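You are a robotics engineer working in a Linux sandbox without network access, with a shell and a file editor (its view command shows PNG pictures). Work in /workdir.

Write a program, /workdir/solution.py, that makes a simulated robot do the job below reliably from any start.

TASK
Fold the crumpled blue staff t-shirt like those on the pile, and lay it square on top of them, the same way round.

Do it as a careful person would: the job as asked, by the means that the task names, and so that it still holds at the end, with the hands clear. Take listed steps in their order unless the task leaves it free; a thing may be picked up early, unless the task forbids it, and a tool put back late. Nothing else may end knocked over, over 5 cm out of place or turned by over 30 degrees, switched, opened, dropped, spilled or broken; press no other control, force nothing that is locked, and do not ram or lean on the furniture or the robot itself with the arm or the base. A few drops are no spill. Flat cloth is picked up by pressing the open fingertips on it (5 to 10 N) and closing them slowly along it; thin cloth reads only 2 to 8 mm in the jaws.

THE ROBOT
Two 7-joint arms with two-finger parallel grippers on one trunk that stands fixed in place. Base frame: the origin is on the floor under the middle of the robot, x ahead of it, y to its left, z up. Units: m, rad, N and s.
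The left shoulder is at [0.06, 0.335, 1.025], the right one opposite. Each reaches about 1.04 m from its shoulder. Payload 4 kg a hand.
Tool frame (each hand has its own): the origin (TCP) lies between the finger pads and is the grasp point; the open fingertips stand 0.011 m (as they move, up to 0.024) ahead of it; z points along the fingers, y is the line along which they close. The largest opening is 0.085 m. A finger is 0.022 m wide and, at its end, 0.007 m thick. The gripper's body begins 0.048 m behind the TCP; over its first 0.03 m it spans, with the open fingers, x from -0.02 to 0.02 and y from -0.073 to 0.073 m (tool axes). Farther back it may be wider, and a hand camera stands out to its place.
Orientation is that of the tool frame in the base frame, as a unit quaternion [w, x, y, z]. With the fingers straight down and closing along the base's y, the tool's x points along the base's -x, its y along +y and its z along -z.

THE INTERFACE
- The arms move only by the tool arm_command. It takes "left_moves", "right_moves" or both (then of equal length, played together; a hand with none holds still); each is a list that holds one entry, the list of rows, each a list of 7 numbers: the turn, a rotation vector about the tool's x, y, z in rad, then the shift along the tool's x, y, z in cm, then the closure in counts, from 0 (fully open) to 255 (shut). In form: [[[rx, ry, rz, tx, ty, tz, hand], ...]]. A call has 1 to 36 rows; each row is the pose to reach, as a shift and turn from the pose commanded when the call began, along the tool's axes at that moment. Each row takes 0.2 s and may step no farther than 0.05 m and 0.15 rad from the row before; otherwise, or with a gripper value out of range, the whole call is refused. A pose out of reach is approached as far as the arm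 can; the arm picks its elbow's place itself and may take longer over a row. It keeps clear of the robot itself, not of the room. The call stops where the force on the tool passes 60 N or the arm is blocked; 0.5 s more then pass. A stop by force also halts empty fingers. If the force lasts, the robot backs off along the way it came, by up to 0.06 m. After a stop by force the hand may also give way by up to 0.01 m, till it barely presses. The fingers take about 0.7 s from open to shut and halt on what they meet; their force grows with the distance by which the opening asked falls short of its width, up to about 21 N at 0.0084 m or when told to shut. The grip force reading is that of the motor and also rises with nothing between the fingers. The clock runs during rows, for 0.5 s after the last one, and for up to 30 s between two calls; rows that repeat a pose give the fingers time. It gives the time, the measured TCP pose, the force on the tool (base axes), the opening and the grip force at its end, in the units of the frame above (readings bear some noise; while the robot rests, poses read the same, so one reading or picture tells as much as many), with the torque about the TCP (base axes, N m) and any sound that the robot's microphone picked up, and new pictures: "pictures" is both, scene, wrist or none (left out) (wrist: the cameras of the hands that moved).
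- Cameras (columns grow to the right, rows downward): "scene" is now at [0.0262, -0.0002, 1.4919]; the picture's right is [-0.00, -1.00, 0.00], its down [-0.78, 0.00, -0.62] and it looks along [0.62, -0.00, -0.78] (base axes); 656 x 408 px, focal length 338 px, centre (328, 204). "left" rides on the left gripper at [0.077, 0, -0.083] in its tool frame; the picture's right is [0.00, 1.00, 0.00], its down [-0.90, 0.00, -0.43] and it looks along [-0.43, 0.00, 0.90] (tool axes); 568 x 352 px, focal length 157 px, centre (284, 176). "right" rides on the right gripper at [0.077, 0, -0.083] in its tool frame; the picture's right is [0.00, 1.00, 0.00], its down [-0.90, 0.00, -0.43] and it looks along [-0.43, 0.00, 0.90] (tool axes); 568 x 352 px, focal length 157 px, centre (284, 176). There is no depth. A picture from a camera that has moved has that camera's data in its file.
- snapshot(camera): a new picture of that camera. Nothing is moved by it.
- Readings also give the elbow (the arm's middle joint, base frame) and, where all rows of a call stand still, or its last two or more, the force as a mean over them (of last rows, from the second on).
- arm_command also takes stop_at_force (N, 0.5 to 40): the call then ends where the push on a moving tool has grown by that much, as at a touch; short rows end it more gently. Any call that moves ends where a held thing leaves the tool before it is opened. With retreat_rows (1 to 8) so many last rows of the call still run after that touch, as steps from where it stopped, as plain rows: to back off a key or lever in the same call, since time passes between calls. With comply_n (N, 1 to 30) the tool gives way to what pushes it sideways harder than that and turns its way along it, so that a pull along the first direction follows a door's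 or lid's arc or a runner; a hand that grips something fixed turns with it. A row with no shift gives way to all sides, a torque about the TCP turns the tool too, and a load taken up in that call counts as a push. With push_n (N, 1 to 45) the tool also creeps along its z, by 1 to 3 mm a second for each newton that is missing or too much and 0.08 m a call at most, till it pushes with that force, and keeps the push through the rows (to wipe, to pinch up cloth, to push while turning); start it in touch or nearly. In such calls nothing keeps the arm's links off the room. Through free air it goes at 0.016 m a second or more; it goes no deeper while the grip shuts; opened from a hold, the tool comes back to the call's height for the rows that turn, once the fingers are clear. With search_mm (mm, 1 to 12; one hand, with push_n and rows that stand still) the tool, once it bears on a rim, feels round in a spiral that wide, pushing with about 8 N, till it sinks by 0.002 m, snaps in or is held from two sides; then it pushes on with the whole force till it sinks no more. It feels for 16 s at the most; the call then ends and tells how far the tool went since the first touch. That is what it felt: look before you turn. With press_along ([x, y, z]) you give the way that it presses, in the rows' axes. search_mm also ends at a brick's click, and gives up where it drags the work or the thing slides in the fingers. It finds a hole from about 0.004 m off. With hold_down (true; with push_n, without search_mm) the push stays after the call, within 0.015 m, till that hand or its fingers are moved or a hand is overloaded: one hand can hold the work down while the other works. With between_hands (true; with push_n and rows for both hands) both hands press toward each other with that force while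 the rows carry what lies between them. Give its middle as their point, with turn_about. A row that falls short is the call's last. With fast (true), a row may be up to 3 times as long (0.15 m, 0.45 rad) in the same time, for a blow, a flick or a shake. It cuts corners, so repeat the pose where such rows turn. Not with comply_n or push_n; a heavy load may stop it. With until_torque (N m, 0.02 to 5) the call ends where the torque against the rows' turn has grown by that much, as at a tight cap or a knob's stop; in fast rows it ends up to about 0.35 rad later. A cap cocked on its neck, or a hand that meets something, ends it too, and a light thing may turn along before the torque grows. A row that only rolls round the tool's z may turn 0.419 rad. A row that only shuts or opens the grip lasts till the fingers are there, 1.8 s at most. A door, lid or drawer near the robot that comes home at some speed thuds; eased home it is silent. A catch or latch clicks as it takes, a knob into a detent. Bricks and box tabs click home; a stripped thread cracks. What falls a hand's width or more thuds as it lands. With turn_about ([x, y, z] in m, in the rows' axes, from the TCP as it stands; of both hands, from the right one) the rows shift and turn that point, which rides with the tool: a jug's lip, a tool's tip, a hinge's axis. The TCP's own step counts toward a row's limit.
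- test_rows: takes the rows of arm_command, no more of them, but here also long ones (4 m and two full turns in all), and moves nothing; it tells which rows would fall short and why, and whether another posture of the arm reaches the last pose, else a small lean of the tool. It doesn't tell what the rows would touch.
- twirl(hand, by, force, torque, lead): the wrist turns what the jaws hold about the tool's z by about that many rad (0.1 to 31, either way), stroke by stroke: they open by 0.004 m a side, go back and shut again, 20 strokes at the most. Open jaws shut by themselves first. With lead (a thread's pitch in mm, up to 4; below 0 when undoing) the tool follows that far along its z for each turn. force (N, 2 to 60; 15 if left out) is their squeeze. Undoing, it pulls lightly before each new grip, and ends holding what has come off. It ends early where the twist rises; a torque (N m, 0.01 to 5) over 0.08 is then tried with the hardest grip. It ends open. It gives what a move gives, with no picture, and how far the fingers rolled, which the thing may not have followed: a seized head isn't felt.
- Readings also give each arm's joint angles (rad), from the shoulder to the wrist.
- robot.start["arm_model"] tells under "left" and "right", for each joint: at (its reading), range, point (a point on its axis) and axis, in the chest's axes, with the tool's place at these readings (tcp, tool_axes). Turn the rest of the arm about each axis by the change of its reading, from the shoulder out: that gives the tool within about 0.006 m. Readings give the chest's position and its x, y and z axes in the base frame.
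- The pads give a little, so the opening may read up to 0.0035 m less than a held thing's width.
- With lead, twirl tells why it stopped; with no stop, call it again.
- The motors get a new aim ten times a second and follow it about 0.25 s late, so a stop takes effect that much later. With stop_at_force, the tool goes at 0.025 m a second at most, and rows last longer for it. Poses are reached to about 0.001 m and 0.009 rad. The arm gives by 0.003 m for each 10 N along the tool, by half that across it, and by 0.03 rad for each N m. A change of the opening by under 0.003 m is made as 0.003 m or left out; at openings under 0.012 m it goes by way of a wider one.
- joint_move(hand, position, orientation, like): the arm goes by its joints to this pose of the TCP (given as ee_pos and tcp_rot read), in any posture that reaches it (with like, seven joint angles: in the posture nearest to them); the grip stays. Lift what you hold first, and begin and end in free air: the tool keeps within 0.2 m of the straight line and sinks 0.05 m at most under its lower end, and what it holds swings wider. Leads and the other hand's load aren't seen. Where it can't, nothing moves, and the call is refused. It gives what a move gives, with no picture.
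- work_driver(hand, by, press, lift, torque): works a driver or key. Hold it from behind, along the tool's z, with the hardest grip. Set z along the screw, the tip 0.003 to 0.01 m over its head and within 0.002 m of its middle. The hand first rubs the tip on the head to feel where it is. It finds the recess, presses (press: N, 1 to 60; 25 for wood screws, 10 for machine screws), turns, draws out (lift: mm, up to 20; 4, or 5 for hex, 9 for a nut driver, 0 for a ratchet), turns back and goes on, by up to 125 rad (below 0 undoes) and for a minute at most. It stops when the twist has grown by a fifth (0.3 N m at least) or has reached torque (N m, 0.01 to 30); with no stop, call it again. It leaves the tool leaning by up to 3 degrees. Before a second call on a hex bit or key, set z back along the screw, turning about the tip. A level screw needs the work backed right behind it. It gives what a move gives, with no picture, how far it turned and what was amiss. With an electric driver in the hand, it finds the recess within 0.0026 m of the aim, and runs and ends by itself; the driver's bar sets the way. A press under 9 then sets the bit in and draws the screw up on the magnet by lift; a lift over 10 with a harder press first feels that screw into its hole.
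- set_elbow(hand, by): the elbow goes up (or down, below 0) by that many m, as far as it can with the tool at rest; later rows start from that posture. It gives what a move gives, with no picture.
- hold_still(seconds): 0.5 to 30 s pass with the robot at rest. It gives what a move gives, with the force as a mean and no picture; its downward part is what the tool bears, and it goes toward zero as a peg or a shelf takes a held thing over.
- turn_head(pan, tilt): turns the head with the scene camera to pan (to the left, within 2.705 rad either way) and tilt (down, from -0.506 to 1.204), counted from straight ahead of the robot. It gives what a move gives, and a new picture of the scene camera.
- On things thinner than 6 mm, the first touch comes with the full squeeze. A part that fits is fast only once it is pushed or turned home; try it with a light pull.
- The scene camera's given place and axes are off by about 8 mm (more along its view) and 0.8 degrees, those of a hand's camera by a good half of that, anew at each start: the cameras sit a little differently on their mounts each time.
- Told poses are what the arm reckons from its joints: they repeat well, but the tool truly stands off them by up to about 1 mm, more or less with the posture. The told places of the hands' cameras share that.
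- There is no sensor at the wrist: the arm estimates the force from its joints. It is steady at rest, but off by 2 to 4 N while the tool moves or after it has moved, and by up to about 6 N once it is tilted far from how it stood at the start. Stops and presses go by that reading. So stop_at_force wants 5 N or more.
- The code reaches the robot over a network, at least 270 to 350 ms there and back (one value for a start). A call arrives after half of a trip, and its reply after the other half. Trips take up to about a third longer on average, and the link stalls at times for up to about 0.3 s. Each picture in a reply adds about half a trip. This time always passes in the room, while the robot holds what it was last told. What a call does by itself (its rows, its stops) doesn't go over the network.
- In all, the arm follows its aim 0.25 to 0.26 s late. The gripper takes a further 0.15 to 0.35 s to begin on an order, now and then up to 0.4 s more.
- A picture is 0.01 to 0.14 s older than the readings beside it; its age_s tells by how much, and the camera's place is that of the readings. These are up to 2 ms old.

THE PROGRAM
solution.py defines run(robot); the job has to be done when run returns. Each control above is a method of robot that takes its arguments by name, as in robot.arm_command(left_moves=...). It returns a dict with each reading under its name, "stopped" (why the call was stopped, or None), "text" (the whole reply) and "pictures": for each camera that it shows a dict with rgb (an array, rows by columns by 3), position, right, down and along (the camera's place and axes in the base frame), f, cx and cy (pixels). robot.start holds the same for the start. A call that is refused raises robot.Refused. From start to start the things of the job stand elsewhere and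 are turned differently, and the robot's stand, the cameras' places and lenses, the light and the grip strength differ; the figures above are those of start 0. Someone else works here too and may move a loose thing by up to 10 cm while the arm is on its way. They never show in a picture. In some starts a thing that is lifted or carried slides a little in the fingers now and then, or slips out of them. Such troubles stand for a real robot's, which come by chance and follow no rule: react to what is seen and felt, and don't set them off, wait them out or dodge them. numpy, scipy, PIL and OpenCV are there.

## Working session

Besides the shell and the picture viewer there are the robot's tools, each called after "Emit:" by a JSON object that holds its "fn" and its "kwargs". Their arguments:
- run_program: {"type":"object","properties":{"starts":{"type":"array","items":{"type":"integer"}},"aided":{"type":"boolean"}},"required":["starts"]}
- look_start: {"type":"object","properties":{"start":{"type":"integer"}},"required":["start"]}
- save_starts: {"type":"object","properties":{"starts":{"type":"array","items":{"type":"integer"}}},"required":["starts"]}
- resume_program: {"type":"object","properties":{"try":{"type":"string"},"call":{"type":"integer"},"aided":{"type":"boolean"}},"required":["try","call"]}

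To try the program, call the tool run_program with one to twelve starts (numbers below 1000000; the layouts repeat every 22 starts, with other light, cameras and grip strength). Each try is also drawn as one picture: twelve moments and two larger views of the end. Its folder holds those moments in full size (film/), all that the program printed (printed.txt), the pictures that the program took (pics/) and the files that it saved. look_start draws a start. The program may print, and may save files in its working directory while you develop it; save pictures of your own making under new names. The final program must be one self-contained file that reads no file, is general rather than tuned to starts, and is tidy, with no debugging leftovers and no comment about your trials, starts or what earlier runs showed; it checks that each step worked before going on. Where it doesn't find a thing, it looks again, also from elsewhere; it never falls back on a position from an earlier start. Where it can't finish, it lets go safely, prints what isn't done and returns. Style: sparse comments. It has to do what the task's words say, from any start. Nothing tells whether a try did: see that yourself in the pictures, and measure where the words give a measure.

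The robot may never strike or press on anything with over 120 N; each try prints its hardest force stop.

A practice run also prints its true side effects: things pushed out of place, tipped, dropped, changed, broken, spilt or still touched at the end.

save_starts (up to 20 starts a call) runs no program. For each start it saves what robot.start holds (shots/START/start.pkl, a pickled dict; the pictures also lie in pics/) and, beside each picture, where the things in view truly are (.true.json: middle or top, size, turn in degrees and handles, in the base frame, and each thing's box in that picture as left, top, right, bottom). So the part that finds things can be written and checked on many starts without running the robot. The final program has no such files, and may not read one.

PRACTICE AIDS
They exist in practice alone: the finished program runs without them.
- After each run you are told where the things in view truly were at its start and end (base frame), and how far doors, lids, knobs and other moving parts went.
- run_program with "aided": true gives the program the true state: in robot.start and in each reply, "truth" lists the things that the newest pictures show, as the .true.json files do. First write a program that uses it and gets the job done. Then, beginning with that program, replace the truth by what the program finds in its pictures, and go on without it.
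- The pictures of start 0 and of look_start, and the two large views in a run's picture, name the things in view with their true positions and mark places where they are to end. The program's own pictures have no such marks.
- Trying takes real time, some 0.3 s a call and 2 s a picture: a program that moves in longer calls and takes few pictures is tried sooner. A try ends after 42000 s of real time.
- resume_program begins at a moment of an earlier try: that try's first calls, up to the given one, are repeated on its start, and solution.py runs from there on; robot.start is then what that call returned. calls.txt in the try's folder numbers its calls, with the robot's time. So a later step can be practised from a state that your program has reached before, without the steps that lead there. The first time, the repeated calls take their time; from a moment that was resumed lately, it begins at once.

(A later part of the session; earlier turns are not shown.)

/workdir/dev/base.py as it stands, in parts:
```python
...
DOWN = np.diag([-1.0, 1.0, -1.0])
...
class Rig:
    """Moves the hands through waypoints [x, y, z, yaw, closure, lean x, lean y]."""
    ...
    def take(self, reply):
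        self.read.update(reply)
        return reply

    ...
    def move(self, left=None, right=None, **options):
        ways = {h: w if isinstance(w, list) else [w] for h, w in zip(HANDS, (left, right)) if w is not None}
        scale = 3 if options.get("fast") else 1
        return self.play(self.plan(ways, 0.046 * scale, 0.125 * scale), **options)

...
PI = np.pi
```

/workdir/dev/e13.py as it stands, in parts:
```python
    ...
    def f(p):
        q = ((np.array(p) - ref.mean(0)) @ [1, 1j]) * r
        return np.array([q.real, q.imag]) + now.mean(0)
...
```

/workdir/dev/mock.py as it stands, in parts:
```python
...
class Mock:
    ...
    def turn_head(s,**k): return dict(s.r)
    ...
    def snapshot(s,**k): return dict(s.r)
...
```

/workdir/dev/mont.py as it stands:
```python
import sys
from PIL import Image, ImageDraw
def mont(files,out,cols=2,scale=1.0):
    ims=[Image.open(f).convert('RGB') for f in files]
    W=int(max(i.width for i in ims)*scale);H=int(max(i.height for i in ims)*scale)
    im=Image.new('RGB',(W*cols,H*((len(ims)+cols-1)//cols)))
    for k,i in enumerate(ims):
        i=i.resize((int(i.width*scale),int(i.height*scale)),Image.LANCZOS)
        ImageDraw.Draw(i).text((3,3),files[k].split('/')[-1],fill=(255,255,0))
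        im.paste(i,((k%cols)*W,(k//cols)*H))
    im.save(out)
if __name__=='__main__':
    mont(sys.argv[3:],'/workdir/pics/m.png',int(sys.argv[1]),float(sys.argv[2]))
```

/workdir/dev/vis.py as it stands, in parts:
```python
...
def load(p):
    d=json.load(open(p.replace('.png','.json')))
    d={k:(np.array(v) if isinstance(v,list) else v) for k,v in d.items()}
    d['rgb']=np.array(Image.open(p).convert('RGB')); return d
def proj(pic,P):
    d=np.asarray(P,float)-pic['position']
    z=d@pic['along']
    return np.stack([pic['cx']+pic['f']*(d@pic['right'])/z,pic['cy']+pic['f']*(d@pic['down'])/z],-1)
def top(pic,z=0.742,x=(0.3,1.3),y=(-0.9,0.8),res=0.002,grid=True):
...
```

Emit:
{"fn": "run_program", "kwargs": {"starts": [0,3], "aided": true}}

```text
start 0: the program ran to its end; ended at 44 s after 11 calls; force stops 0; side effects: none; picture: runs/017_start0/film.png
truly, at the start (base frame, m): blue staff t-shirt middle [0.627, 0.056, 0.761], its own corners (two of the hem, then the upper outer ends) [[0.542, -0.045, 0.742], [0.545, -0.078, 0.742], [0.507, 0.159, 0.742], [0.59, 0.282, 0.747]], the middle of its top edge [0.721, 0.218, 0.745], 27% lying open
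truly, at the end (base frame, m): blue staff t-shirt middle [0.709, -0.243, 0.754], its own corners (two of the hem, then the upper outer ends) [[0.832, -0.3, 0.777], [0.804, -0.337, 0.763], [0.462, -0.284, 0.689], [0.55, -0.095, 0.758]], the middle of its top edge [0.696, -0.075, 0.749], 32% lying open; folded blue t-shirt middle [0.71, -0.504, 0.769], turned -89.0 degrees; folded blue t-shirt middle [0.716, -0.512, 0.749], turned -91.0 degrees
[cal1] t=8.0 real=5 
   l p=[0.55, 0.45, 0.8] F=[0.0, 0.4, 1.5] gap=0.0000 gf=17.2
   r p=[0.88, -0.22, 0.8] F=[-0.3, 0.1, 1.7] gap=0.0000 gf=16.7
   own=[[0.542, -0.045, 0.742], [0.545, -0.078, 0.742], [0.507, 0.159, 0.742], [0.59, 0.282, 0.747]] neck=[0.721, 0.218, 0.745] open=0.27 top=0.801
[cal2] t=11.9 real=8 
   l p=[0.899, 0.301, 0.8] F=[0.0, 3.5, -0.4] gap=0.0000 gf=16.8
   r p=[0.601, -0.319, 0.83] F=[-0.9, 0.1, 1.5] gap=0.0000 gf=16.9
   own=[[0.542, -0.045, 0.742], [0.545, -0.078, 0.742], [0.507, 0.159, 0.742], [0.59, 0.282, 0.747]] neck=[0.721, 0.218, 0.745] open=0.27 top=0.801
[down] t=20.1 real=22 
   l p=[0.682, 0.292, 0.752] F=[0.1, 2.1, 1.4] gap=0.0420 gf=0.0
   r p=[0.626, -0.262, 0.752] F=[-1.2, 1.3, 2.3] gap=0.0412 gf=0.0
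   own=[[0.541, -0.046, 0.742], [0.545, -0.079, 0.742], [0.507, 0.159, 0.742], [0.588, 0.281, 0.743]] neck=[0.721, 0.218, 0.745] open=0.27 top=0.802
[pinch] t=23.1 real=50 
   l p=[0.682, 0.293, 0.748] F=[-2.4, 1.0, 6.8] gap=0.0000 gf=16.1
   r p=[0.626, -0.262, 0.753] F=[-0.5, 1.3, 5.8] gap=0.0048 gf=20.6
   own=[[0.536, -0.051, 0.742], [0.541, -0.084, 0.742], [0.507, 0.159, 0.742], [0.598, 0.286, 0.742]] neck=[0.724, 0.212, 0.744] open=0.27 top=0.801
[up] t=26.6 real=84 
   l p=[0.561, 0.38, 1.265] F=[1.0, 2.0, -0.1] gap=0.0000 gf=16.2
   r p=[0.559, -0.18, 1.266] F=[-0.1, 2.3, -1.7] gap=0.0048 gf=21.1
   own=[[0.545, -0.237, 1.092], [0.559, -0.228, 1.047], [0.463, -0.07, 0.714], [0.598, 0.051, 0.753]] neck=[0.721, -0.024, 0.749] open=0.15 top=1.275
[stretched] t=32.1 real=131 
   l p=[0.56, 0.49, 1.266] F=[0.3, 1.9, 0.9] gap=0.0000 gf=15.9
   r p=[0.558, -0.291, 1.267] F=[-0.8, 0.2, -0.9] gap=0.0048 gf=20.5
   own=[[0.551, -0.35, 1.093], [0.561, -0.345, 1.048], [0.46, -0.177, 0.684], [0.575, -0.053, 0.752]] neck=[0.709, -0.108, 0.749] open=0.15 top=1.276
[laid] t=38.5 real=195 
   l p=[0.999, 0.486, 0.758] F=[1.2, 3.6, -0.2] gap=0.0000 gf=16.4
   r p=[0.999, -0.286, 0.762] F=[-2.1, 0.4, 2.4] gap=0.0048 gf=20.9
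   own=[[0.839, -0.301, 0.778], [0.811, -0.339, 0.77], [0.461, -0.285, 0.69], [0.55, -0.095, 0.759]] neck=[0.696, -0.075, 0.749] open=0.32 top=0.797
[end] t=43.5 real=225 
   l p=[0.549, 0.651, 1.095] F=[-0.4, 1.9, -0.2] gap=0.0412 gf=0.1
   r p=[0.548, -0.45, 1.097] F=[-1.8, 0.8, 1.2] gap=0.0416 gf=0.0
   own=[[0.832, -0.3, 0.777], [0.804, -0.337, 0.763], [0.462, -0.284, 0.689], [0.55, -0.095, 0.758]] neck=[0.696, -0.075, 0.749] open=0.32 top=0.797

start 3: the program ran to its end; ended at 47 s after 11 calls; force stops 0; side effects: none; picture: runs/017_start3/film.png
truly, at the start (base frame, m): blue staff t-shirt middle [0.641, 0.042, 0.761], its own corners (two of the hem, then the upper outer ends) [[0.547, -0.051, 0.742], [0.547, -0.084, 0.742], [0.531, 0.155, 0.742], [0.624, 0.27, 0.747]], the middle of its top edge [0.749, 0.195, 0.745], 27% lying open
truly, at the end (base frame, m): blue staff t-shirt middle [0.815, 0.126, 0.746], its own corners (two of the hem, then the upper outer ends) [[0.951, -0.205, 0.757], [0.565, -0.221, 0.742], [0.5, 0.34, 0.744], [1.003, 0.355, 0.778]], the middle of its top edge [0.877, 0.393, 0.742], 84% lying open; folded blue t-shirt middle [0.71, -0.504, 0.769], turned -89.0 degrees; folded blue t-shirt middle [0.716, -0.512, 0.749], turned -91.0 degrees
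=7.6 real=5 
   l p=[0.55, 0.451, 0.8] F=[-1.4, 1.3, 1.7] gap=0.0000 gf=31.1
   r p=[0.88, -0.22, 0.799] F=[-0.1, -1.3, -2.6] gap=0.0000 gf=31.9
   own=[[0.547, -0.051, 0.742], [0.547, -0.084, 0.742], [0.531, 0.155, 0.742], [0.624, 0.27, 0.747]] neck=[0.749, 0.195, 0.745] open=0.27 top=0.801
[cal2] t=11.5 real=8 
   l p=[0.9, 0.301, 0.801] F=[-0.3, -0.5, 0.7] gap=0.0000 gf=31.6
   r p=[0.6, -0.32, 0.829] F=[0.1, 1.3, -0.4] gap=0.0000 gf=31.5
   own=[[0.547, -0.051, 0.742], [0.547, -0.084, 0.742], [0.531, 0.155, 0.742], [0.624, 0.27, 0.747]] neck=[0.749, 0.195, 0.745] open=0.27 top=0.801
[down] t=20.4 real=18 
   l p=[0.628, 0.246, 0.754] F=[0.7, -0.3, 3.6] gap=0.0425 gf=0.3
   r p=[0.566, -0.066, 0.753] F=[0.4, -0.2, 3.7] gap=0.0422 gf=0.5
   own=[[0.547, -0.051, 0.742], [0.547, -0.084, 0.741], [0.531, 0.155, 0.742], [0.619, 0.273, 0.741]] neck=[0.748, 0.194, 0.747] open=0.27 top=0.801
[pinch] t=27.4 real=115 
   l p=[0.629, 0.247, 0.756] F=[2.5, 1.4, 6.1] gap=0.0070 gf=17.3
   r p=[0.568, -0.065, 0.755] F=[-0.2, -0.1, 6.2] gap=0.0037 gf=13.8
   own=[[0.547, -0.056, 0.741], [0.546, -0.085, 0.741], [0.528, 0.155, 0.742], [0.623, 0.276, 0.753]] neck=[0.744, 0.207, 0.747] open=0.26 top=0.799
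[up] t=30.7 real=162 
   l p=[0.557, 0.258, 1.266] F=[0.6, -1.6, -1.1] gap=0.0063 gf=15.0
   r p=[0.558, -0.06, 1.265] F=[0.3, -1.6, -1.7] gap=0.0033 gf=12.3
   own=[[0.552, -0.012, 1.167], [0.571, -0.148, 0.784], [0.57, 0.294, 0.75], [0.55, 0.287, 1.261]] neck=[0.547, 0.31, 1.103] open=0.14 top=1.282
[stretched] t=35.0 real=201 stopped in row 9 (right hand): the force on the tool changed by as muc
   l p=[0.557, 0.33, 1.266] F=[-0.8, -2.8, -1.5] gap=0.0063 gf=15.1
   r p=[0.558, -0.131, 1.266] F=[1.7, 1.1, -2.2] gap=0.0033 gf=11.6
   own=[[0.547, -0.087, 1.167], [0.587, -0.17, 0.778], [0.566, 0.296, 0.741], [0.55, 0.359, 1.264]] neck=[0.542, 0.373, 1.096] open=0.12 top=1.279
[laid] t=40.6 real=261 
   l p=[1.005, 0.328, 0.77] F=[-0.2, -1.4, 1.3] gap=0.0059 gf=14.1
   r p=[1.005, -0.127, 0.771] F=[1.1, -0.1, -2.5] gap=0.0033 gf=10.7
   own=[[0.918, -0.146, 0.758], [0.556, -0.22, 0.742], [0.499, 0.34, 0.744], [1.0, 0.357, 0.764]] neck=[0.879, 0.391, 0.743] open=0.85 top=0.78
[end] t=46.6 real=287 
   l p=[0.551, 0.652, 1.102] F=[0.6, -2.3, -0.5] gap=0.0422 gf=0.1
   r p=[0.552, -0.451, 1.1] F=[-0.8, -0.6, -0.5] gap=0.0422 gf=0.0
   own=[[0.951, -0.205, 0.757], [0.565, -0.221, 0.742], [0.5, 0.34, 0.744], [1.003, 0.355, 0.778]] neck=[0.877, 0.393, 0.742] open=0.84 top=0.788
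```

```bash
cd /workdir/dev; python3 - <<'E'
from vis import *
import glob
rows=[]
for r in ('017_start0','017_start3'):
    fs=sorted(glob.glob(f'/workdir/runs/{r}/pics/*.png')); print([f.split('/')[-1][:-4] for f in fs])
    sc=[f for f in fs if 'scene' in f]
    a=top(load(sc[-1]),x=(0.4,1.2),y=(-0.72,0.56),res=0.0016)
    b=cv2.resize(load(sc[-2])['rgb'],(800,500))
    rows.append(np.hstack([a[:500,:800],b]))
Image.fromarray(np.vstack(rows)).save('/workdir/pics/t.png')
E
```

```text
['000_left', '000_right', '000_scene', '001_scene', '002_left', '002_right', '002_scene', '003_left', '003_right', '003_scene', '004_left', '004_right', '010_scene', '011_scene', '014_left', '014_right', '014_scene']
['000_left', '000_right', '000_scene', '001_scene', '002_left', '002_right', '002_scene', '003_left', '003_right', '003_scene', '004_left', '004_right', '010_scene', '011_scene', '014_left', '014_right', '014_scene']
```

View /workdir/pics/t.png

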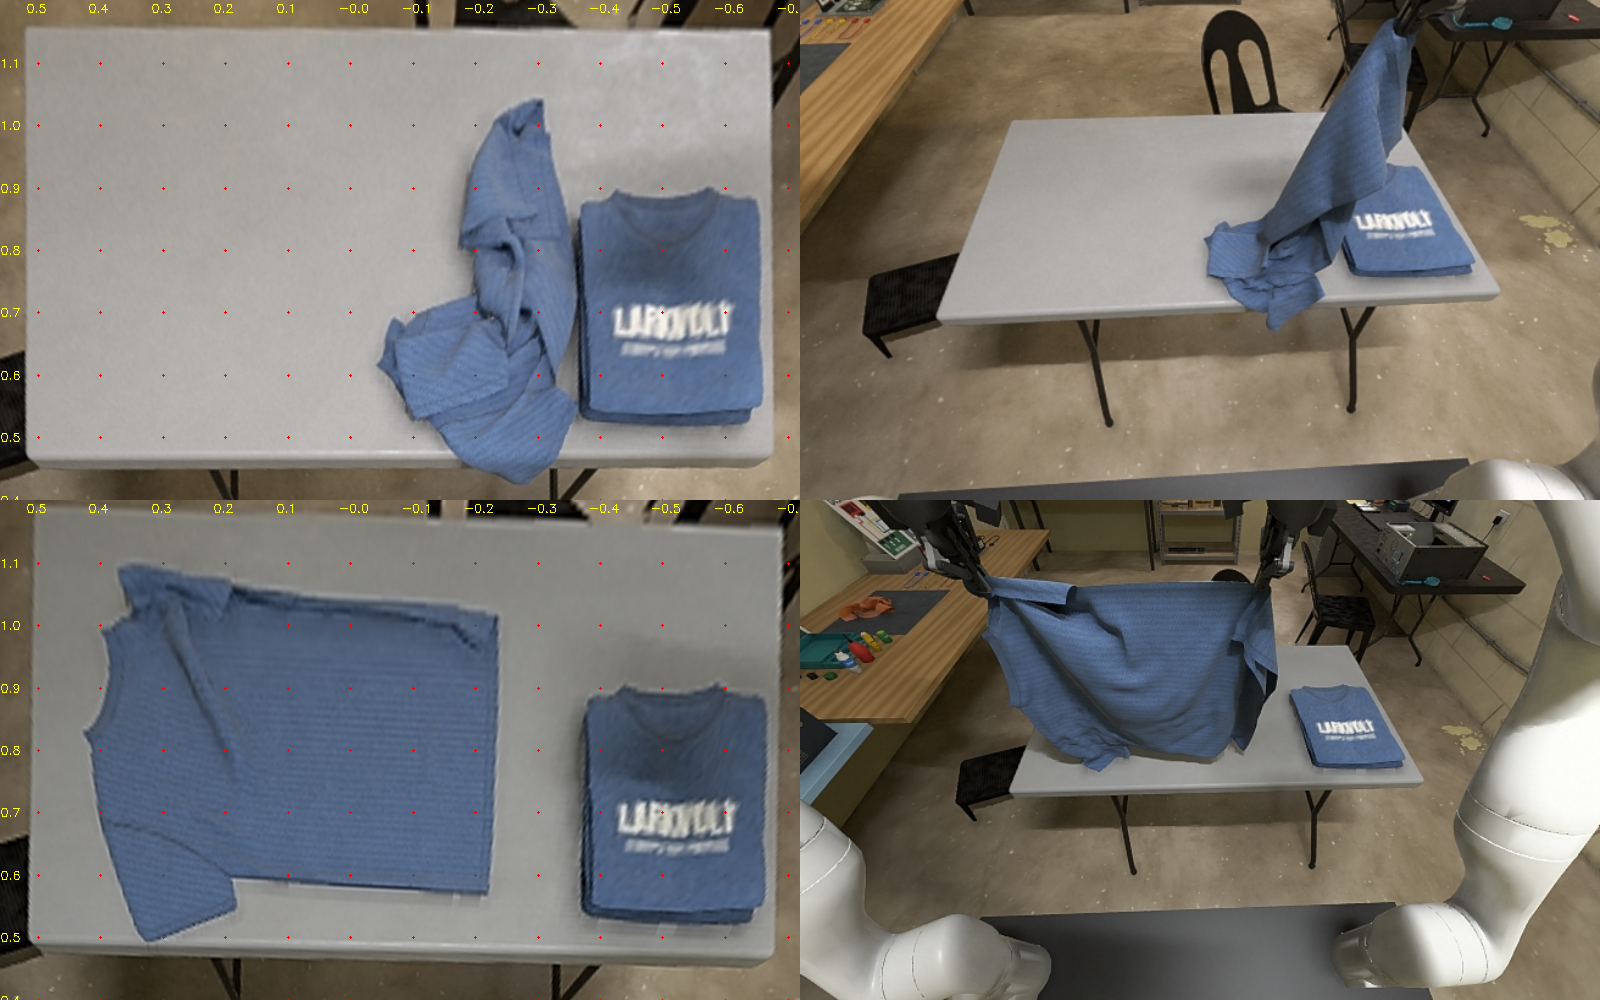

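```bash
cd /workdir
cd dev; python3 - <<'E'
from vis import *
import glob
rows=[]
P={'002':[[0.55,0.45,0.8],[0.88,-0.22,0.8]],'003':[[0.9,0.3,0.8],[0.6,-0.32,0.83]]}
for r in ('017_start0','017_start3'):
    row=[]
    for k in P:
        pic=load(f'/workdir/runs/{r}/pics/{k}_scene.png')
        for p in P[k]:
            u=proj(pic,p); i=u.astype(int)
            im=cv2.resize(pic['rgb'][i[1]-35:i[1]+15,i[0]-25:i[0]+25],(400,400),interpolation=cv2.INTER_NEAREST)
            cv2.circle(im,tuple(((u-i+[25,35])*8).astype(int).tolist()),3,(255,0,0),-1)
            row.append(im)
    rows.append(np.hstack(row))
a=[cv2.resize(load(f'/workdir/runs/017_start3/pics/{k}_scene.png')['rgb'],(800,500)) for k in P]
rows.append(np.hstack(a))
Image.fromarray(np.vstack(rows)).save('/workdir/pics/t.png')
E
```

```text
(no output)
```

View /workdir/pics/t.png

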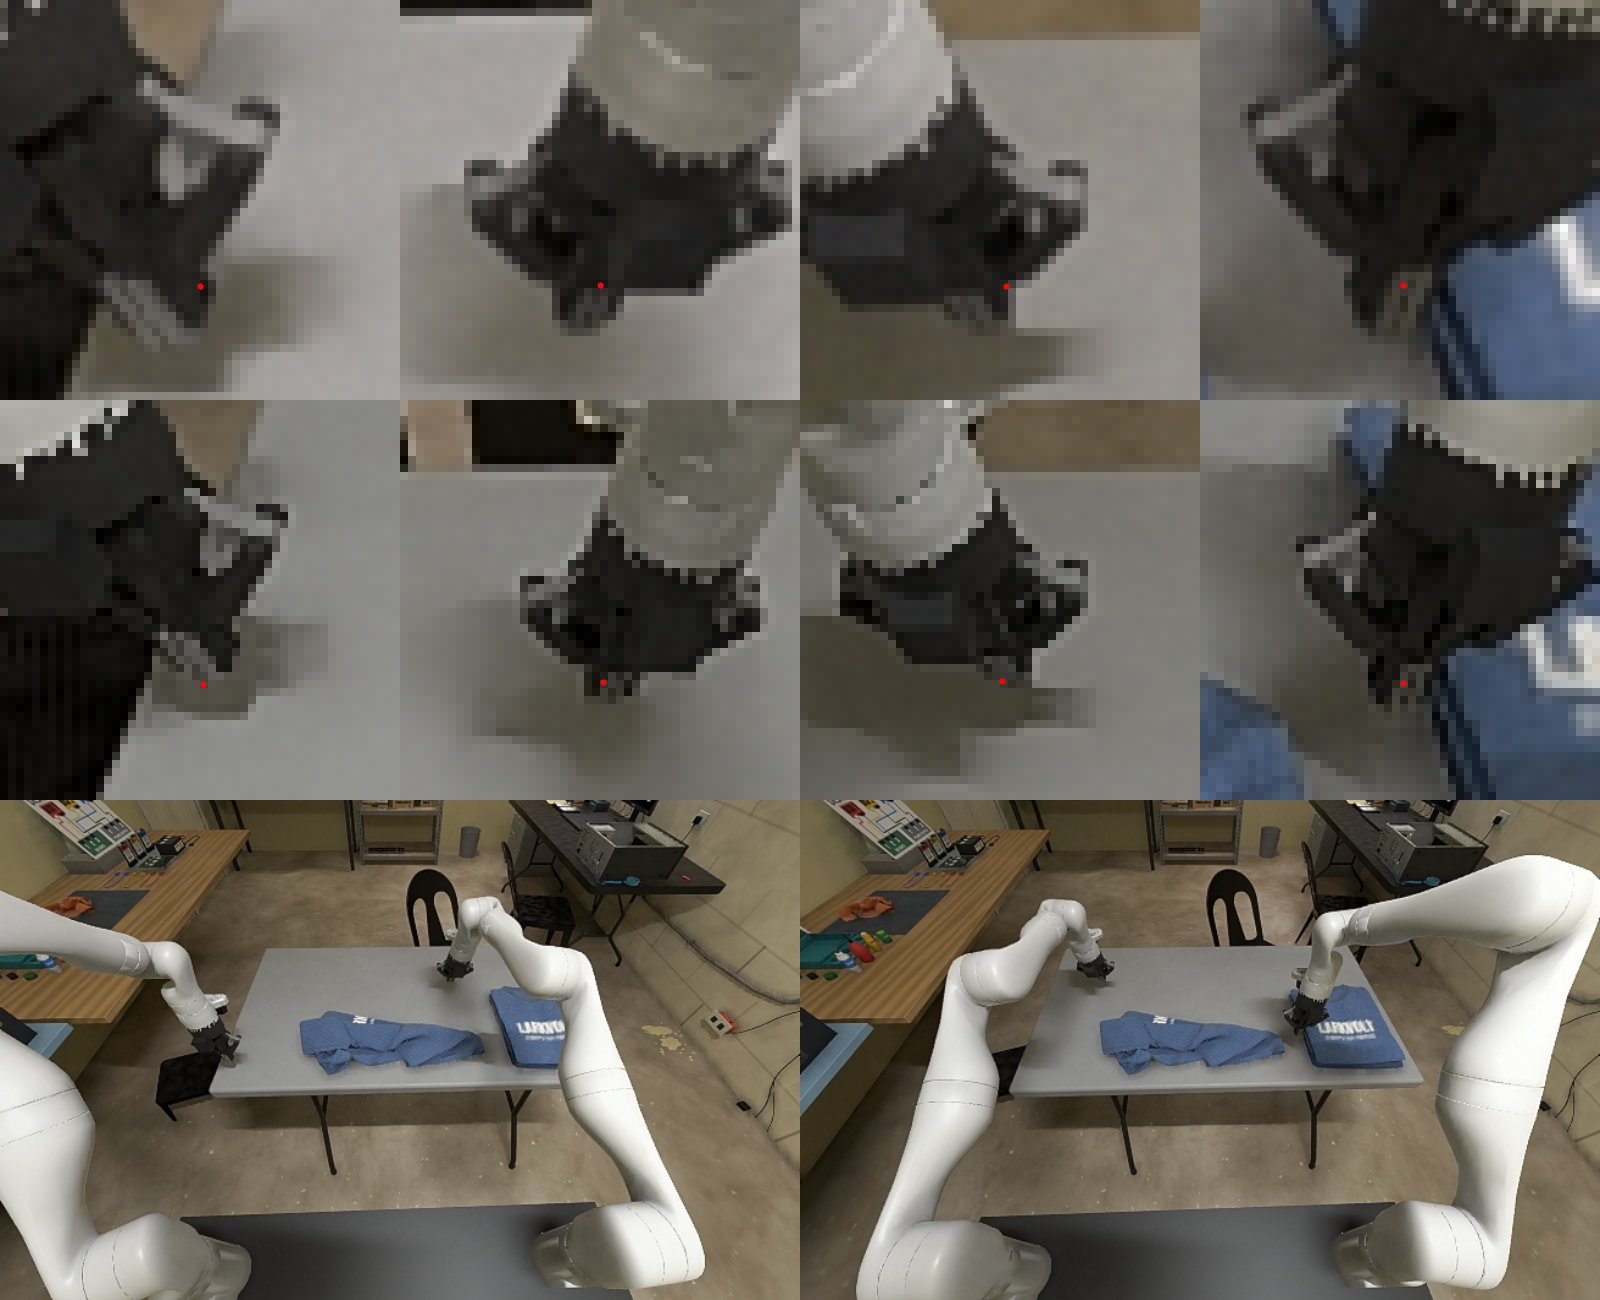

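```bash
cd /workdir
cat > dev/e14.py <<'E'

def run(robot):
    g = Rig(robot)
    g.take(robot.turn_head(pan=-0.05, tilt=0.9))
    g.move(left=dict(p=[0.64, 0.16, 1.04], yaw=0, grip=0), right=dict(p=[0.66, -0.42, 1.04], yaw=0, grip=0), pictures='wrist')
    g.move(left=dict(yaw=PI), right=dict(yaw=-PI), pictures='wrist')
    g.move(left=dict(p=[0.48, 0.62, 1.05], yaw=PI / 2), right=dict(p=[0.42, -0.68, 1.05], yaw=-PI / 2))
    g.take(robot.snapshot(camera='scene'))
    print(g.read['clock'], g.read['truth'])
E
cat dev/base.py dev/e14.py > solution.py; python3 dev/mock.py 0 1 | grep -c REFUSED
```

```text
0
```

Emit:
{"fn": "run_program", "kwargs": {"starts": [0,1,2,3,4,5,6,7,8,9,11,13], "aided": true}}

```text
start 0: the program ran to its end; ended at 15 s after 5 calls; force stops 0; side effects: none; picture: runs/018_start0/film.png
truly, at the start (base frame, m): blue staff t-shirt middle [0.627, 0.056, 0.761], its own corners (two of the hem, then the upper outer ends) [[0.542, -0.045, 0.742], [0.545, -0.078, 0.742], [0.507, 0.159, 0.742], [0.59, 0.282, 0.747]], the middle of its top edge [0.721, 0.218, 0.745], 27% lying open
truly, at the end (base frame, m): blue staff t-shirt middle [0.627, 0.056, 0.761], its own corners (two of the hem, then the upper outer ends) [[0.542, -0.045, 0.742], [0.545, -0.078, 0.742], [0.507, 0.159, 0.742], [0.59, 0.282, 0.747]], the middle of its top edge [0.721, 0.218, 0.745], 27% lying open; folded blue t-shirt middle [0.71, -0.504, 0.769], turned -89.0 degrees
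14.3 [{'name': 'blue staff t-shirt', 'centre': [0.627, 0.056, 0.761], 'corners': [[0.678, -0.258, 0.749], [0.667, 0.298, 0.783], [0.495, 0.183, 0.751], [0.607, -0.284, 0.754]], 'top_z': 0.801, 'own_corners': [[0.542, -0.045, 0.742], [0.545, -0.078, 0.742], [0.507, 0.159, 0.742], [0.59, 0.282, 0.747]], 'lies_open': 0.27, 'neck': [0.721, 0.218, 0.745]}, {'name': 'folded blue t-shirt', 'centre': [0.71, -0.504, 0.769], 'size': [0.286, 0.372, 0.02], 'yaw': -89.0, 'tilt': 0, 'foot_top_z': [0.76, 0.779]}]

start 1: the program ran to its end; ended at 15 s after 5 calls; force stops 0; side effects: none; picture: runs/018_start1/film.png
truly, at the start (base frame, m): blue staff t-shirt middle [0.655, 0.03, 0.761], its own corners (two of the hem, then the upper outer ends) [[0.58, -0.079, 0.742], [0.587, -0.112, 0.742], [0.525, 0.12, 0.742], [0.595, 0.251, 0.747]], the middle of its top edge [0.732, 0.2, 0.745], 27% lying open
truly, at the end (base frame, m): blue staff t-shirt middle [0.655, 0.03, 0.761], its own corners (two of the hem, then the upper outer ends) [[0.58, -0.079, 0.742], [0.587, -0.112, 0.742], [0.525, 0.12, 0.742], [0.595, 0.251, 0.747]], the middle of its top edge [0.732, 0.2, 0.745], 27% lying open; folded blue t-shirt middle [0.71, -0.504, 0.769], turned -89.0 degrees
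13.9 [{'name': 'blue staff t-shirt', 'centre': [0.655, 0.03, 0.761], 'corners': [[0.736, -0.277, 0.749], [0.671, 0.275, 0.783], [0.511, 0.143, 0.751], [0.669, -0.31, 0.754]], 'top_z': 0.801, 'own_corners': [[0.58, -0.079, 0.742], [0.587, -0.112, 0.742], [0.525, 0.12, 0.742], [0.595, 0.251, 0.747]], 'lies_open': 0.27, 'neck': [0.732, 0.2, 0.745]}, {'name': 'folded blue t-shirt', 'centre': [0.71, -0.504, 0.769], 'size': [0.286, 0.372, 0.02], 'yaw': -89.0, 'tilt': 0, 'foot_top_z': [0.76, 0.779]}]

start 2: the program ran to its end; ended at 14 s after 5 calls; force stops 0; side effects: none; picture: runs/018_start2/film.png
truly, at the start (base frame, m): blue staff t-shirt middle [0.677, 0.043, 0.761], its own corners (two of the hem, then the upper outer ends) [[0.586, -0.053, 0.742], [0.588, -0.086, 0.742], [0.563, 0.152, 0.742], [0.653, 0.271, 0.747]], the middle of its top edge [0.78, 0.199, 0.745], 27% lying open
truly, at the end (base frame, m): blue staff t-shirt middle [0.677, 0.043, 0.761], its own corners (two of the hem, then the upper outer ends) [[0.586, -0.053, 0.742], [0.588, -0.086, 0.742], [0.563, 0.152, 0.742], [0.653, 0.271, 0.747]], the middle of its top edge [0.78, 0.199, 0.745], 27% lying open; folded blue t-shirt middle [0.71, -0.504, 0.769], turned -89.0 degrees
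13.7 [{'name': 'blue staff t-shirt', 'centre': [0.677, 0.043, 0.761], 'corners': [[0.709, -0.273, 0.749], [0.731, 0.282, 0.783], [0.553, 0.177, 0.751], [0.638, -0.295, 0.754]], 'top_z': 0.801, 'own_corners': [[0.586, -0.053, 0.742], [0.588, -0.086, 0.742], [0.563, 0.152, 0.742], [0.653, 0.271, 0.747]], 'lies_open': 0.27, 'neck': [0.78, 0.199, 0.745]}, {'name': 'folded blue t-shirt', 'centre': [0.71, -0.504, 0.769], 'size': [0.286, 0.372, 0.02], 'yaw': -89.0, 'tilt': 0, 'foot_top_z': [0.76, 0.779]}]

start 3: the program ran to its end; ended at 14 s after 5 calls; force stops 0; side effects: none; picture: runs/018_start3/film.png
truly, at the start (base frame, m): blue staff t-shirt middle [0.641, 0.042, 0.761], its own corners (two of the hem, then the upper outer ends) [[0.547, -0.051, 0.742], [0.547, -0.084, 0.742], [0.531, 0.155, 0.742], [0.624, 0.27, 0.747]], the middle of its top edge [0.749, 0.195, 0.745], 27% lying open
truly, at the end (base frame, m): blue staff t-shirt middle [0.641, 0.042, 0.761], its own corners (two of the hem, then the upper outer ends) [[0.547, -0.051, 0.742], [0.547, -0.084, 0.742], [0.531, 0.155, 0.742], [0.624, 0.27, 0.747]], the middle of its top edge [0.749, 0.195, 0.745], 27% lying open; folded blue t-shirt middle [0.71, -0.504, 0.769], turned -89.0 degrees
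13.6 [{'name': 'blue staff t-shirt', 'centre': [0.641, 0.042, 0.761], 'corners': [[0.663, -0.275, 0.749], [0.703, 0.279, 0.783], [0.521, 0.181, 0.751], [0.59, -0.295, 0.754]], 'top_z': 0.801, 'own_corners': [[0.547, -0.051, 0.742], [0.547, -0.084, 0.742], [0.531, 0.155, 0.742], [0.624, 0.27, 0.747]], 'lies_open': 0.27, 'neck': [0.749, 0.195, 0.745]}, {'name': 'folded blue t-shirt', 'centre': [0.71, -0.504, 0.769], 'size': [0.286, 0.372, 0.02], 'yaw': -89.0, 'tilt': 0, 'foot_top_z': [0.76, 0.779]}]

start 4: the program ran to its end; ended at 14 s after 5 calls; force stops 0; side effects: none; picture: runs/018_start4/film.png
truly, at the start (base frame, m): blue staff t-shirt middle [0.617, 0.06, 0.761], its own corners (two of the hem, then the upper outer ends) [[0.527, -0.037, 0.742], [0.53, -0.071, 0.742], [0.501, 0.168, 0.742], [0.589, 0.287, 0.747]], the middle of its top edge [0.718, 0.218, 0.745], 27% lying open; folded blue t-shirt middle [0.71, -0.504, 0.769], turned -89.0 degrees
truly, at the end (base frame, m): blue staff t-shirt middle [0.617, 0.06, 0.761], its own corners (two of the hem, then the upper outer ends) [[0.527, -0.037, 0.742], [0.53, -0.071, 0.742], [0.501, 0.168, 0.742], [0.589, 0.287, 0.747]], the middle of its top edge [0.718, 0.218, 0.745], 27% lying open; folded blue t-shirt middle [0.71, -0.504, 0.769], turned -89.0 degrees
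13.8 [{'name': 'blue staff t-shirt', 'centre': [0.617, 0.06, 0.761], 'corners': [[0.654, -0.256, 0.749], [0.667, 0.3, 0.783], [0.491, 0.192, 0.751], [0.583, -0.279, 0.754]], 'top_z': 0.801, 'own_corners': [[0.527, -0.037, 0.742], [0.53, -0.071, 0.742], [0.501, 0.168, 0.742], [0.589, 0.287, 0.747]], 'lies_open': 0.27, 'neck': [0.718, 0.218, 0.745]}, {'name': 'folded blue t-shirt', 'centre': [0.71, -0.504, 0.769], 'size': [0.286, 0.372, 0.02], 'yaw': -89.0, 'tilt': 0, 'foot_top_z': [0.76, 0.779]}]

start 5: the program ran to its end; ended at 14 s after 5 calls; force stops 0; side effects: none; picture: runs/018_start5/film.png
truly, at the start (base frame, m): blue staff t-shirt middle [0.674, 0.063, 0.761], its own corners (two of the hem, then the upper outer ends) [[0.603, -0.049, 0.742], [0.611, -0.081, 0.742], [0.541, 0.149, 0.742], [0.606, 0.282, 0.747]], the middle of its top edge [0.745, 0.236, 0.745], 27% lying open; folded blue t-shirt middle [0.71, -0.504, 0.769], turned -89.0 degrees
truly, at the end (base frame, m): blue staff t-shirt middle [0.674, 0.063, 0.761], its own corners (two of the hem, then the upper outer ends) [[0.603, -0.049, 0.742], [0.611, -0.081, 0.742], [0.541, 0.149, 0.742], [0.606, 0.282, 0.747]], the middle of its top edge [0.745, 0.236, 0.745], 27% lying open; folded blue t-shirt middle [0.71, -0.504, 0.769], turned -89.0 degrees
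13.8 [{'name': 'blue staff t-shirt', 'centre': [0.674, 0.063, 0.761], 'corners': [[0.76, -0.252, 0.755], [0.681, 0.308, 0.783], [0.58, 0.267, 0.749], [0.7, -0.277, 0.754]], 'top_z': 0.801, 'own_corners': [[0.603, -0.049, 0.742], [0.611, -0.081, 0.742], [0.541, 0.149, 0.742], [0.606, 0.282, 0.747]], 'lies_open': 0.27, 'neck': [0.745, 0.236, 0.745]}, {'name': 'folded blue t-shirt', 'centre': [0.71, -0.504, 0.769], 'size': [0.286, 0.372, 0.02], 'yaw': -89.0, 'tilt': 0, 'foot_top_z': [0.76, 0.779]}]

start 6: the program ran to its end; ended at 16 s after 5 calls; force stops 0; side effects: none; picture: runs/018_start6/film.png
truly, at the start (base frame, m): blue staff t-shirt middle [0.671, 0.152, 0.761], its own corners (two of the hem, then the upper outer ends) [[0.572, 0.064, 0.742], [0.571, 0.031, 0.742], [0.567, 0.271, 0.742], [0.667, 0.381, 0.747]], the middle of its top edge [0.787, 0.298, 0.745], 27% lying open
truly, at the end (base frame, m): blue staff t-shirt middle [0.671, 0.152, 0.761], its own corners (two of the hem, then the upper outer ends) [[0.572, 0.064, 0.742], [0.571, 0.031, 0.742], [0.567, 0.271, 0.742], [0.667, 0.381, 0.747]], the middle of its top edge [0.787, 0.298, 0.745], 27% lying open
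15.7 [{'name': 'blue staff t-shirt', 'centre': [0.671, 0.152, 0.761], 'corners': [[0.676, -0.166, 0.749], [0.746, 0.386, 0.783], [0.559, 0.297, 0.751], [0.602, -0.182, 0.754]], 'top_z': 0.801, 'own_corners': [[0.572, 0.064, 0.742], [0.571, 0.031, 0.742], [0.567, 0.271, 0.742], [0.667, 0.381, 0.747]], 'lies_open': 0.27, 'neck': [0.787, 0.298, 0.745]}]

start 7: the program ran to its end; ended at 15 s after 5 calls; force stops 0; side effects: none; picture: runs/018_start7/film.png
truly, at the start (base frame, m): blue staff t-shirt middle [0.664, 0.043, 0.761], its own corners (two of the hem, then the upper outer ends) [[0.579, -0.058, 0.742], [0.582, -0.091, 0.742], [0.544, 0.146, 0.742], [0.627, 0.269, 0.747]], the middle of its top edge [0.758, 0.205, 0.745], 27% lying open; folded blue t-shirt middle [0.71, -0.504, 0.769], turned -89.0 degrees; folded blue t-shirt middle [0.716, -0.512, 0.749], turned -91.0 degrees
truly, at the end (base frame, m): blue staff t-shirt middle [0.664, 0.043, 0.761], its own corners (two of the hem, then the upper outer ends) [[0.579, -0.058, 0.742], [0.582, -0.091, 0.742], [0.544, 0.146, 0.742], [0.627, 0.269, 0.747]], the middle of its top edge [0.758, 0.205, 0.745], 27% lying open; folded blue t-shirt middle [0.71, -0.504, 0.769], turned -89.0 degrees
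14.2 [{'name': 'blue staff t-shirt', 'centre': [0.664, 0.043, 0.761], 'corners': [[0.714, -0.271, 0.749], [0.704, 0.285, 0.783], [0.532, 0.17, 0.751], [0.644, -0.297, 0.754]], 'top_z': 0.801, 'own_corners': [[0.579, -0.058, 0.742], [0.582, -0.091, 0.742], [0.544, 0.146, 0.742], [0.627, 0.269, 0.747]], 'lies_open': 0.27, 'neck': [0.758, 0.205, 0.745]}, {'name': 'folded blue t-shirt', 'centre': [0.71, -0.504, 0.769], 'size': [0.286, 0.372, 0.02], 'yaw': -89.0, 'tilt': 0, 'foot_top_z': [0.76, 0.779]}]

start 8: the program ran to its end; ended at 15 s after 5 calls; force stops 0; side effects: none; picture: runs/018_start8/film.png
truly, at the start (base frame, m): blue staff t-shirt middle [0.645, -0.013, 0.761], its own corners (two of the hem, then the upper outer ends) [[0.56, -0.115, 0.742], [0.564, -0.148, 0.742], [0.524, 0.089, 0.742], [0.606, 0.212, 0.747]], the middle of its top edge [0.737, 0.15, 0.745], 27% lying open
truly, at the end (base frame, m): blue staff t-shirt middle [0.645, -0.013, 0.761], its own corners (two of the hem, then the upper outer ends) [[0.56, -0.115, 0.742], [0.564, -0.148, 0.742], [0.524, 0.089, 0.742], [0.606, 0.212, 0.747]], the middle of its top edge [0.737, 0.15, 0.745], 27% lying open; folded blue t-shirt middle [0.71, -0.554, 0.769], turned -89.0 degrees; folded blue t-shirt middle [0.716, -0.562, 0.749], turned -91.0 degrees
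14.3 [{'name': 'blue staff t-shirt', 'centre': [0.645, -0.013, 0.761], 'corners': [[0.698, -0.326, 0.749], [0.683, 0.229, 0.783], [0.512, 0.113, 0.751], [0.628, -0.353, 0.754]], 'top_z': 0.801, 'own_corners': [[0.56, -0.115, 0.742], [0.564, -0.148, 0.742], [0.524, 0.089, 0.742], [0.606, 0.212, 0.747]], 'lies_open': 0.27, 'neck': [0.737, 0.15, 0.745]}, {'name': 'folded blue t-shirt', 'centre': [0.71, -0.554, 0.769], 'size': [0.286, 0.372, 0.02], 'yaw': -89.0, 'tilt': 0, 'foot_top_z': [0.76, 0.779]}, {'name': 'folded blue t-shirt', 'centre': [0.716, -0.562, 0.749], 'size': [0.286, 0.372, 0.02], 'yaw': -91.0, 'tilt': 0, 'foot_top_z': [0.736, 0.762]}]

start 9: the program ran to its end; ended at 15 s after 5 calls; force stops 0; side effects: none; picture: runs/018_start9/film.png
truly, at the start (base frame, m): blue staff t-shirt middle [0.654, 0.034, 0.761], its own corners (two of the hem, then the upper outer ends) [[0.558, -0.057, 0.742], [0.558, -0.091, 0.742], [0.546, 0.149, 0.742], [0.641, 0.262, 0.747]], the middle of its top edge [0.765, 0.185, 0.745], 27% lying open
truly, at the end (base frame, m): blue staff t-shirt middle [0.654, 0.034, 0.761], its own corners (two of the hem, then the upper outer ends) [[0.558, -0.057, 0.742], [0.558, -0.091, 0.742], [0.546, 0.149, 0.742], [0.641, 0.262, 0.747]], the middle of its top edge [0.765, 0.185, 0.745], 27% lying open; folded blue t-shirt middle [0.71, -0.504, 0.769], turned -89.0 degrees
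14.0 [{'name': 'blue staff t-shirt', 'centre': [0.654, 0.034, 0.761], 'corners': [[0.67, -0.284, 0.749], [0.72, 0.27, 0.783], [0.537, 0.175, 0.751], [0.597, -0.302, 0.754]], 'top_z': 0.801, 'own_corners': [[0.558, -0.057, 0.742], [0.558, -0.091, 0.742], [0.546, 0.149, 0.742], [0.641, 0.262, 0.747]], 'lies_open': 0.27, 'neck': [0.765, 0.185, 0.745]}, {'name': 'folded blue t-shirt', 'centre': [0.71, -0.504, 0.769], 'size': [0.286, 0.372, 0.02], 'yaw': -89.0, 'tilt': 0, 'foot_top_z': [0.76, 0.779]}]

start 11: the program ran to its end; ended at 15 s after 5 calls; force stops 0; side effects: none; picture: runs/018_start11/film.png
truly, at the start (base frame, m): blue staff t-shirt middle [0.717, 0.032, 0.761], its own corners (two of the hem, then the upper outer ends) [[0.64, -0.076, 0.742], [0.647, -0.109, 0.742], [0.588, 0.124, 0.742], [0.661, 0.254, 0.747]], the middle of its top edge [0.797, 0.201, 0.745], 27% lying open
truly, at the end (base frame, m): blue staff t-shirt middle [0.717, 0.032, 0.761], its own corners (two of the hem, then the upper outer ends) [[0.64, -0.076, 0.742], [0.647, -0.109, 0.742], [0.588, 0.124, 0.742], [0.661, 0.254, 0.747]], the middle of its top edge [0.797, 0.201, 0.745], 27% lying open; folded blue t-shirt middle [0.71, -0.504, 0.769], turned -89.0 degrees
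14.0 [{'name': 'blue staff t-shirt', 'centre': [0.717, 0.032, 0.761], 'corners': [[0.787, -0.287, 0.755], [0.736, 0.276, 0.783], [0.634, 0.24, 0.749], [0.726, -0.309, 0.754]], 'top_z': 0.801, 'own_corners': [[0.64, -0.076, 0.742], [0.647, -0.109, 0.742], [0.588, 0.124, 0.742], [0.661, 0.254, 0.747]], 'lies_open': 0.27, 'neck': [0.797, 0.201, 0.745]}, {'name': 'folded blue t-shirt', 'centre': [0.71, -0.504, 0.769], 'size': [0.286, 0.372, 0.02], 'yaw': -89.0, 'tilt': 0, 'foot_top_z': [0.76, 0.779]}]

start 13: the program ran to its end; ended at 15 s after 5 calls; force stops 0; side effects: none; picture: runs/018_start13/film.png
truly, at the start (base frame, m): blue staff t-shirt middle [0.626, 0.014, 0.761], its own corners (two of the hem, then the upper outer ends) [[0.54, -0.087, 0.742], [0.544, -0.12, 0.742], [0.506, 0.117, 0.742], [0.589, 0.24, 0.747]], the middle of its top edge [0.72, 0.175, 0.745], 27% lying open
truly, at the end (base frame, m): blue staff t-shirt middle [0.626, 0.014, 0.761], its own corners (two of the hem, then the upper outer ends) [[0.54, -0.087, 0.742], [0.544, -0.12, 0.742], [0.506, 0.117, 0.742], [0.589, 0.24, 0.747]], the middle of its top edge [0.72, 0.175, 0.745], 27% lying open; folded blue t-shirt middle [0.71, -0.554, 0.769], turned -89.0 degrees; folded blue t-shirt middle [0.716, -0.562, 0.749], turned -91.0 degrees
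14.1 [{'name': 'blue staff t-shirt', 'centre': [0.626, 0.014, 0.761], 'corners': [[0.675, -0.3, 0.749], [0.667, 0.256, 0.783], [0.494, 0.142, 0.751], [0.605, -0.326, 0.754]], 'top_z': 0.801, 'own_corners': [[0.54, -0.087, 0.742], [0.544, -0.12, 0.742], [0.506, 0.117, 0.742], [0.589, 0.24, 0.747]], 'lies_open': 0.27, 'neck': [0.72, 0.175, 0.745]}, {'name': 'folded blue t-shirt', 'centre': [0.71, -0.554, 0.769], 'size': [0.286, 0.372, 0.02], 'yaw': -89.0, 'tilt': 0, 'foot_top_z': [0.76, 0.779]}, {'name': 'folded blue t-shirt', 'centre': [0.716, -0.562, 0.749], 'size': [0.286, 0.372, 0.02], 'yaw': -91.0, 'tilt': 0, 'foot_top_z': [0.736, 0.762]}]
```

```bash
cd /workdir/dev; ls ../runs/018_start8/pics; for s in $(seq 0 19); do python3 - <<E
import json,glob
print($s,[(t['centre'],t.get('foot_top_z')) for f in sorted(glob.glob('/workdir/shots/$s/pics/*.true.json')) for t in json.load(open(f))['things'] if 'folded' in t['name']][:2])
E
done; R=/workdir/runs; python3 mont.py 3 0.8 $R/018_start8/pics/000_scene.png $R/018_start8/pics/00[2-9]_*.png $R/018_start6/pics/005_scene.png $R/018_start13/pics/005_scene.png $R/018_start0/pics/005_scene.png
```

```text
000_left.json
000_left.png
000_right.json
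000_right.png
000_scene.json
000_scene.png
001_scene.json
001_scene.png
002_left.json
002_left.png
002_right.json
002_right.png
003_left.json
003_left.png
003_right.json
003_right.png
006_scene.json
006_scene.png
0 []
1 []
2 []
3 []
4 [([0.71, -0.504, 0.769], [0.76, 0.779]), ([0.71, -0.504, 0.769], [0.76, 0.779])]
5 [([0.71, -0.504, 0.769], [0.76, 0.779]), ([0.71, -0.504, 0.769], [0.76, 0.779])]
6 []
7 [([0.71, -0.504, 0.769], [0.76, 0.779]), ([0.716, -0.512, 0.749], [0.736, 0.762])]
8 []
9 []
10 [([0.71, -0.504, 0.769], [0.76, 0.779]), ([0.716, -0.512, 0.749], [0.736, 0.762])]
11 []
12 [([0.71, -0.504, 0.769], [0.76, 0.779]), ([0.716, -0.512, 0.749], [0.736, 0.762])]
13 []
14 []
15 []
16 []
17 []
18 []
19 []Traceback (most recent call last):
  File "/workdir/dev/mont.py", line 13, in <module>
    mont(sys.argv[3:],'/workdir/pics/m.png',int(sys.argv[1]),float(sys.argv[2]))
    ~~~~^^^^^^^^^^^^^^^^^^^^^^^^^^^^^^^^^^^^^^^^^^^^^^^^^^^^^^^^^^^^^^^^^^^^^^^^
  File "/workdir/dev/mont.py", line 4, in mont
    ims=[Image.open(f).convert('RGB') for f in files]
         ~~~~~~~~~~^^^
    fp = builtins.open(filename, "rb")
FileNotFoundError: [Errno 2] No such file or directory: '/workdir/runs/018_start6/pics/005_scene.png'
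```

View /workdir/pics/m.png

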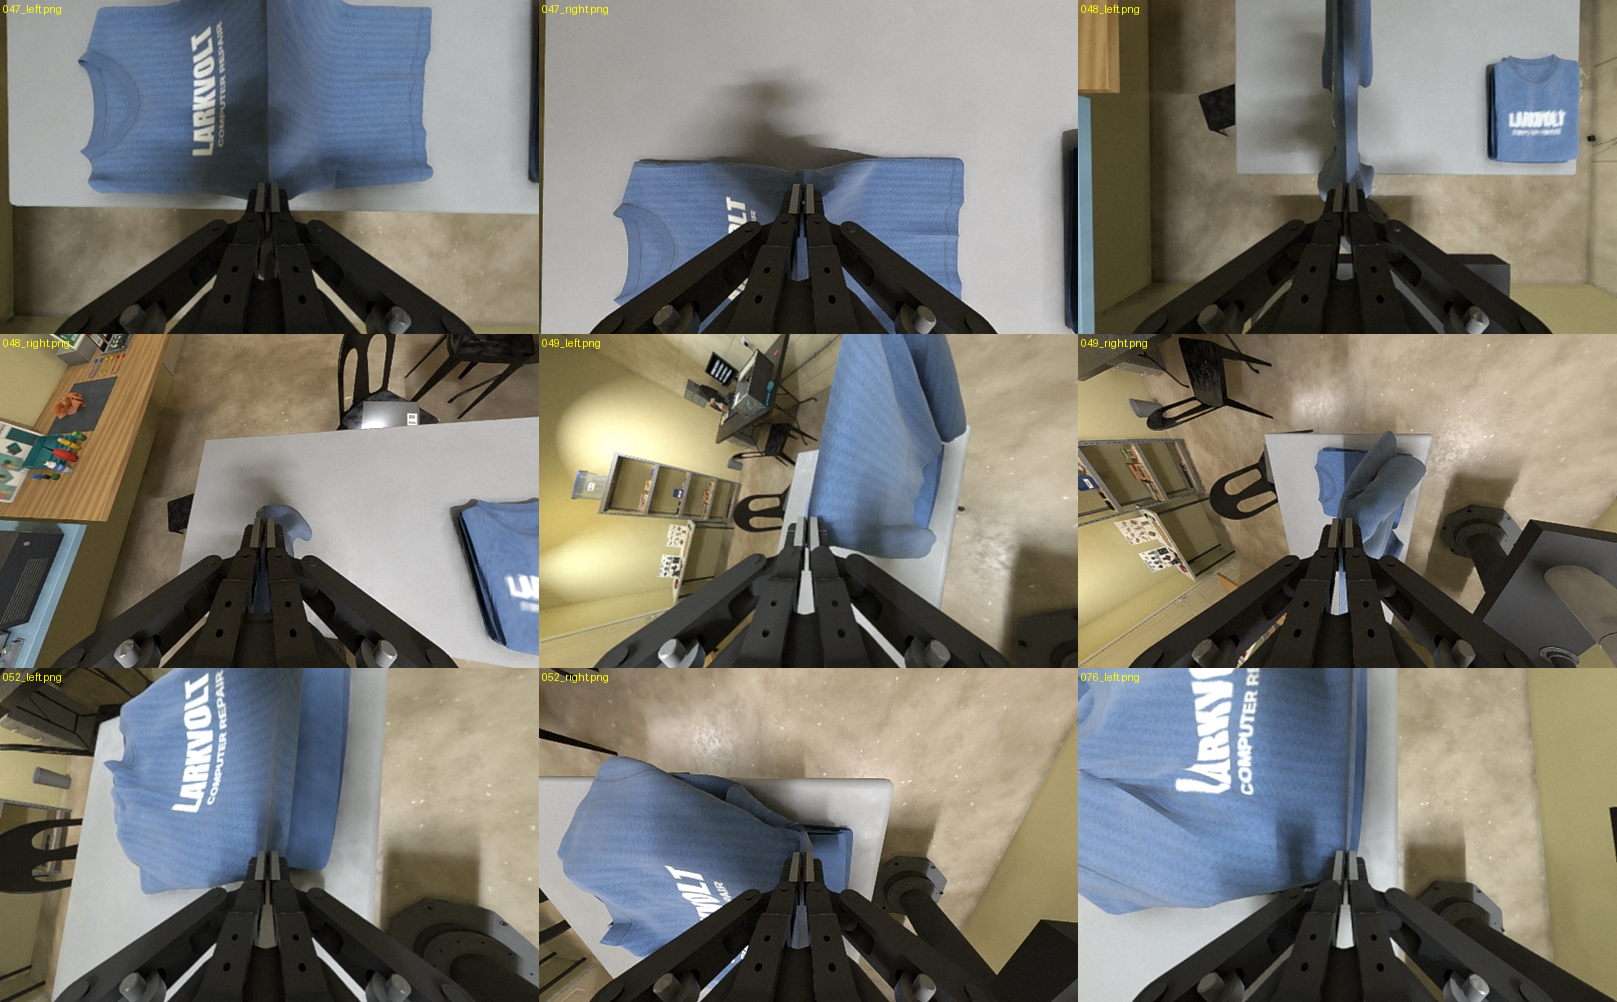

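```bash
cd /workdir/dev; R=/workdir/runs; python3 mont.py 3 0.8 $R/018_start8/pics/000_scene.png $R/018_start8/pics/00[2-9]_*.png $R/018_start6/pics/006_scene.png $R/018_start13/pics/006_scene.png $R/018_start0/pics/006_scene.png
```

```text
(no output)
```

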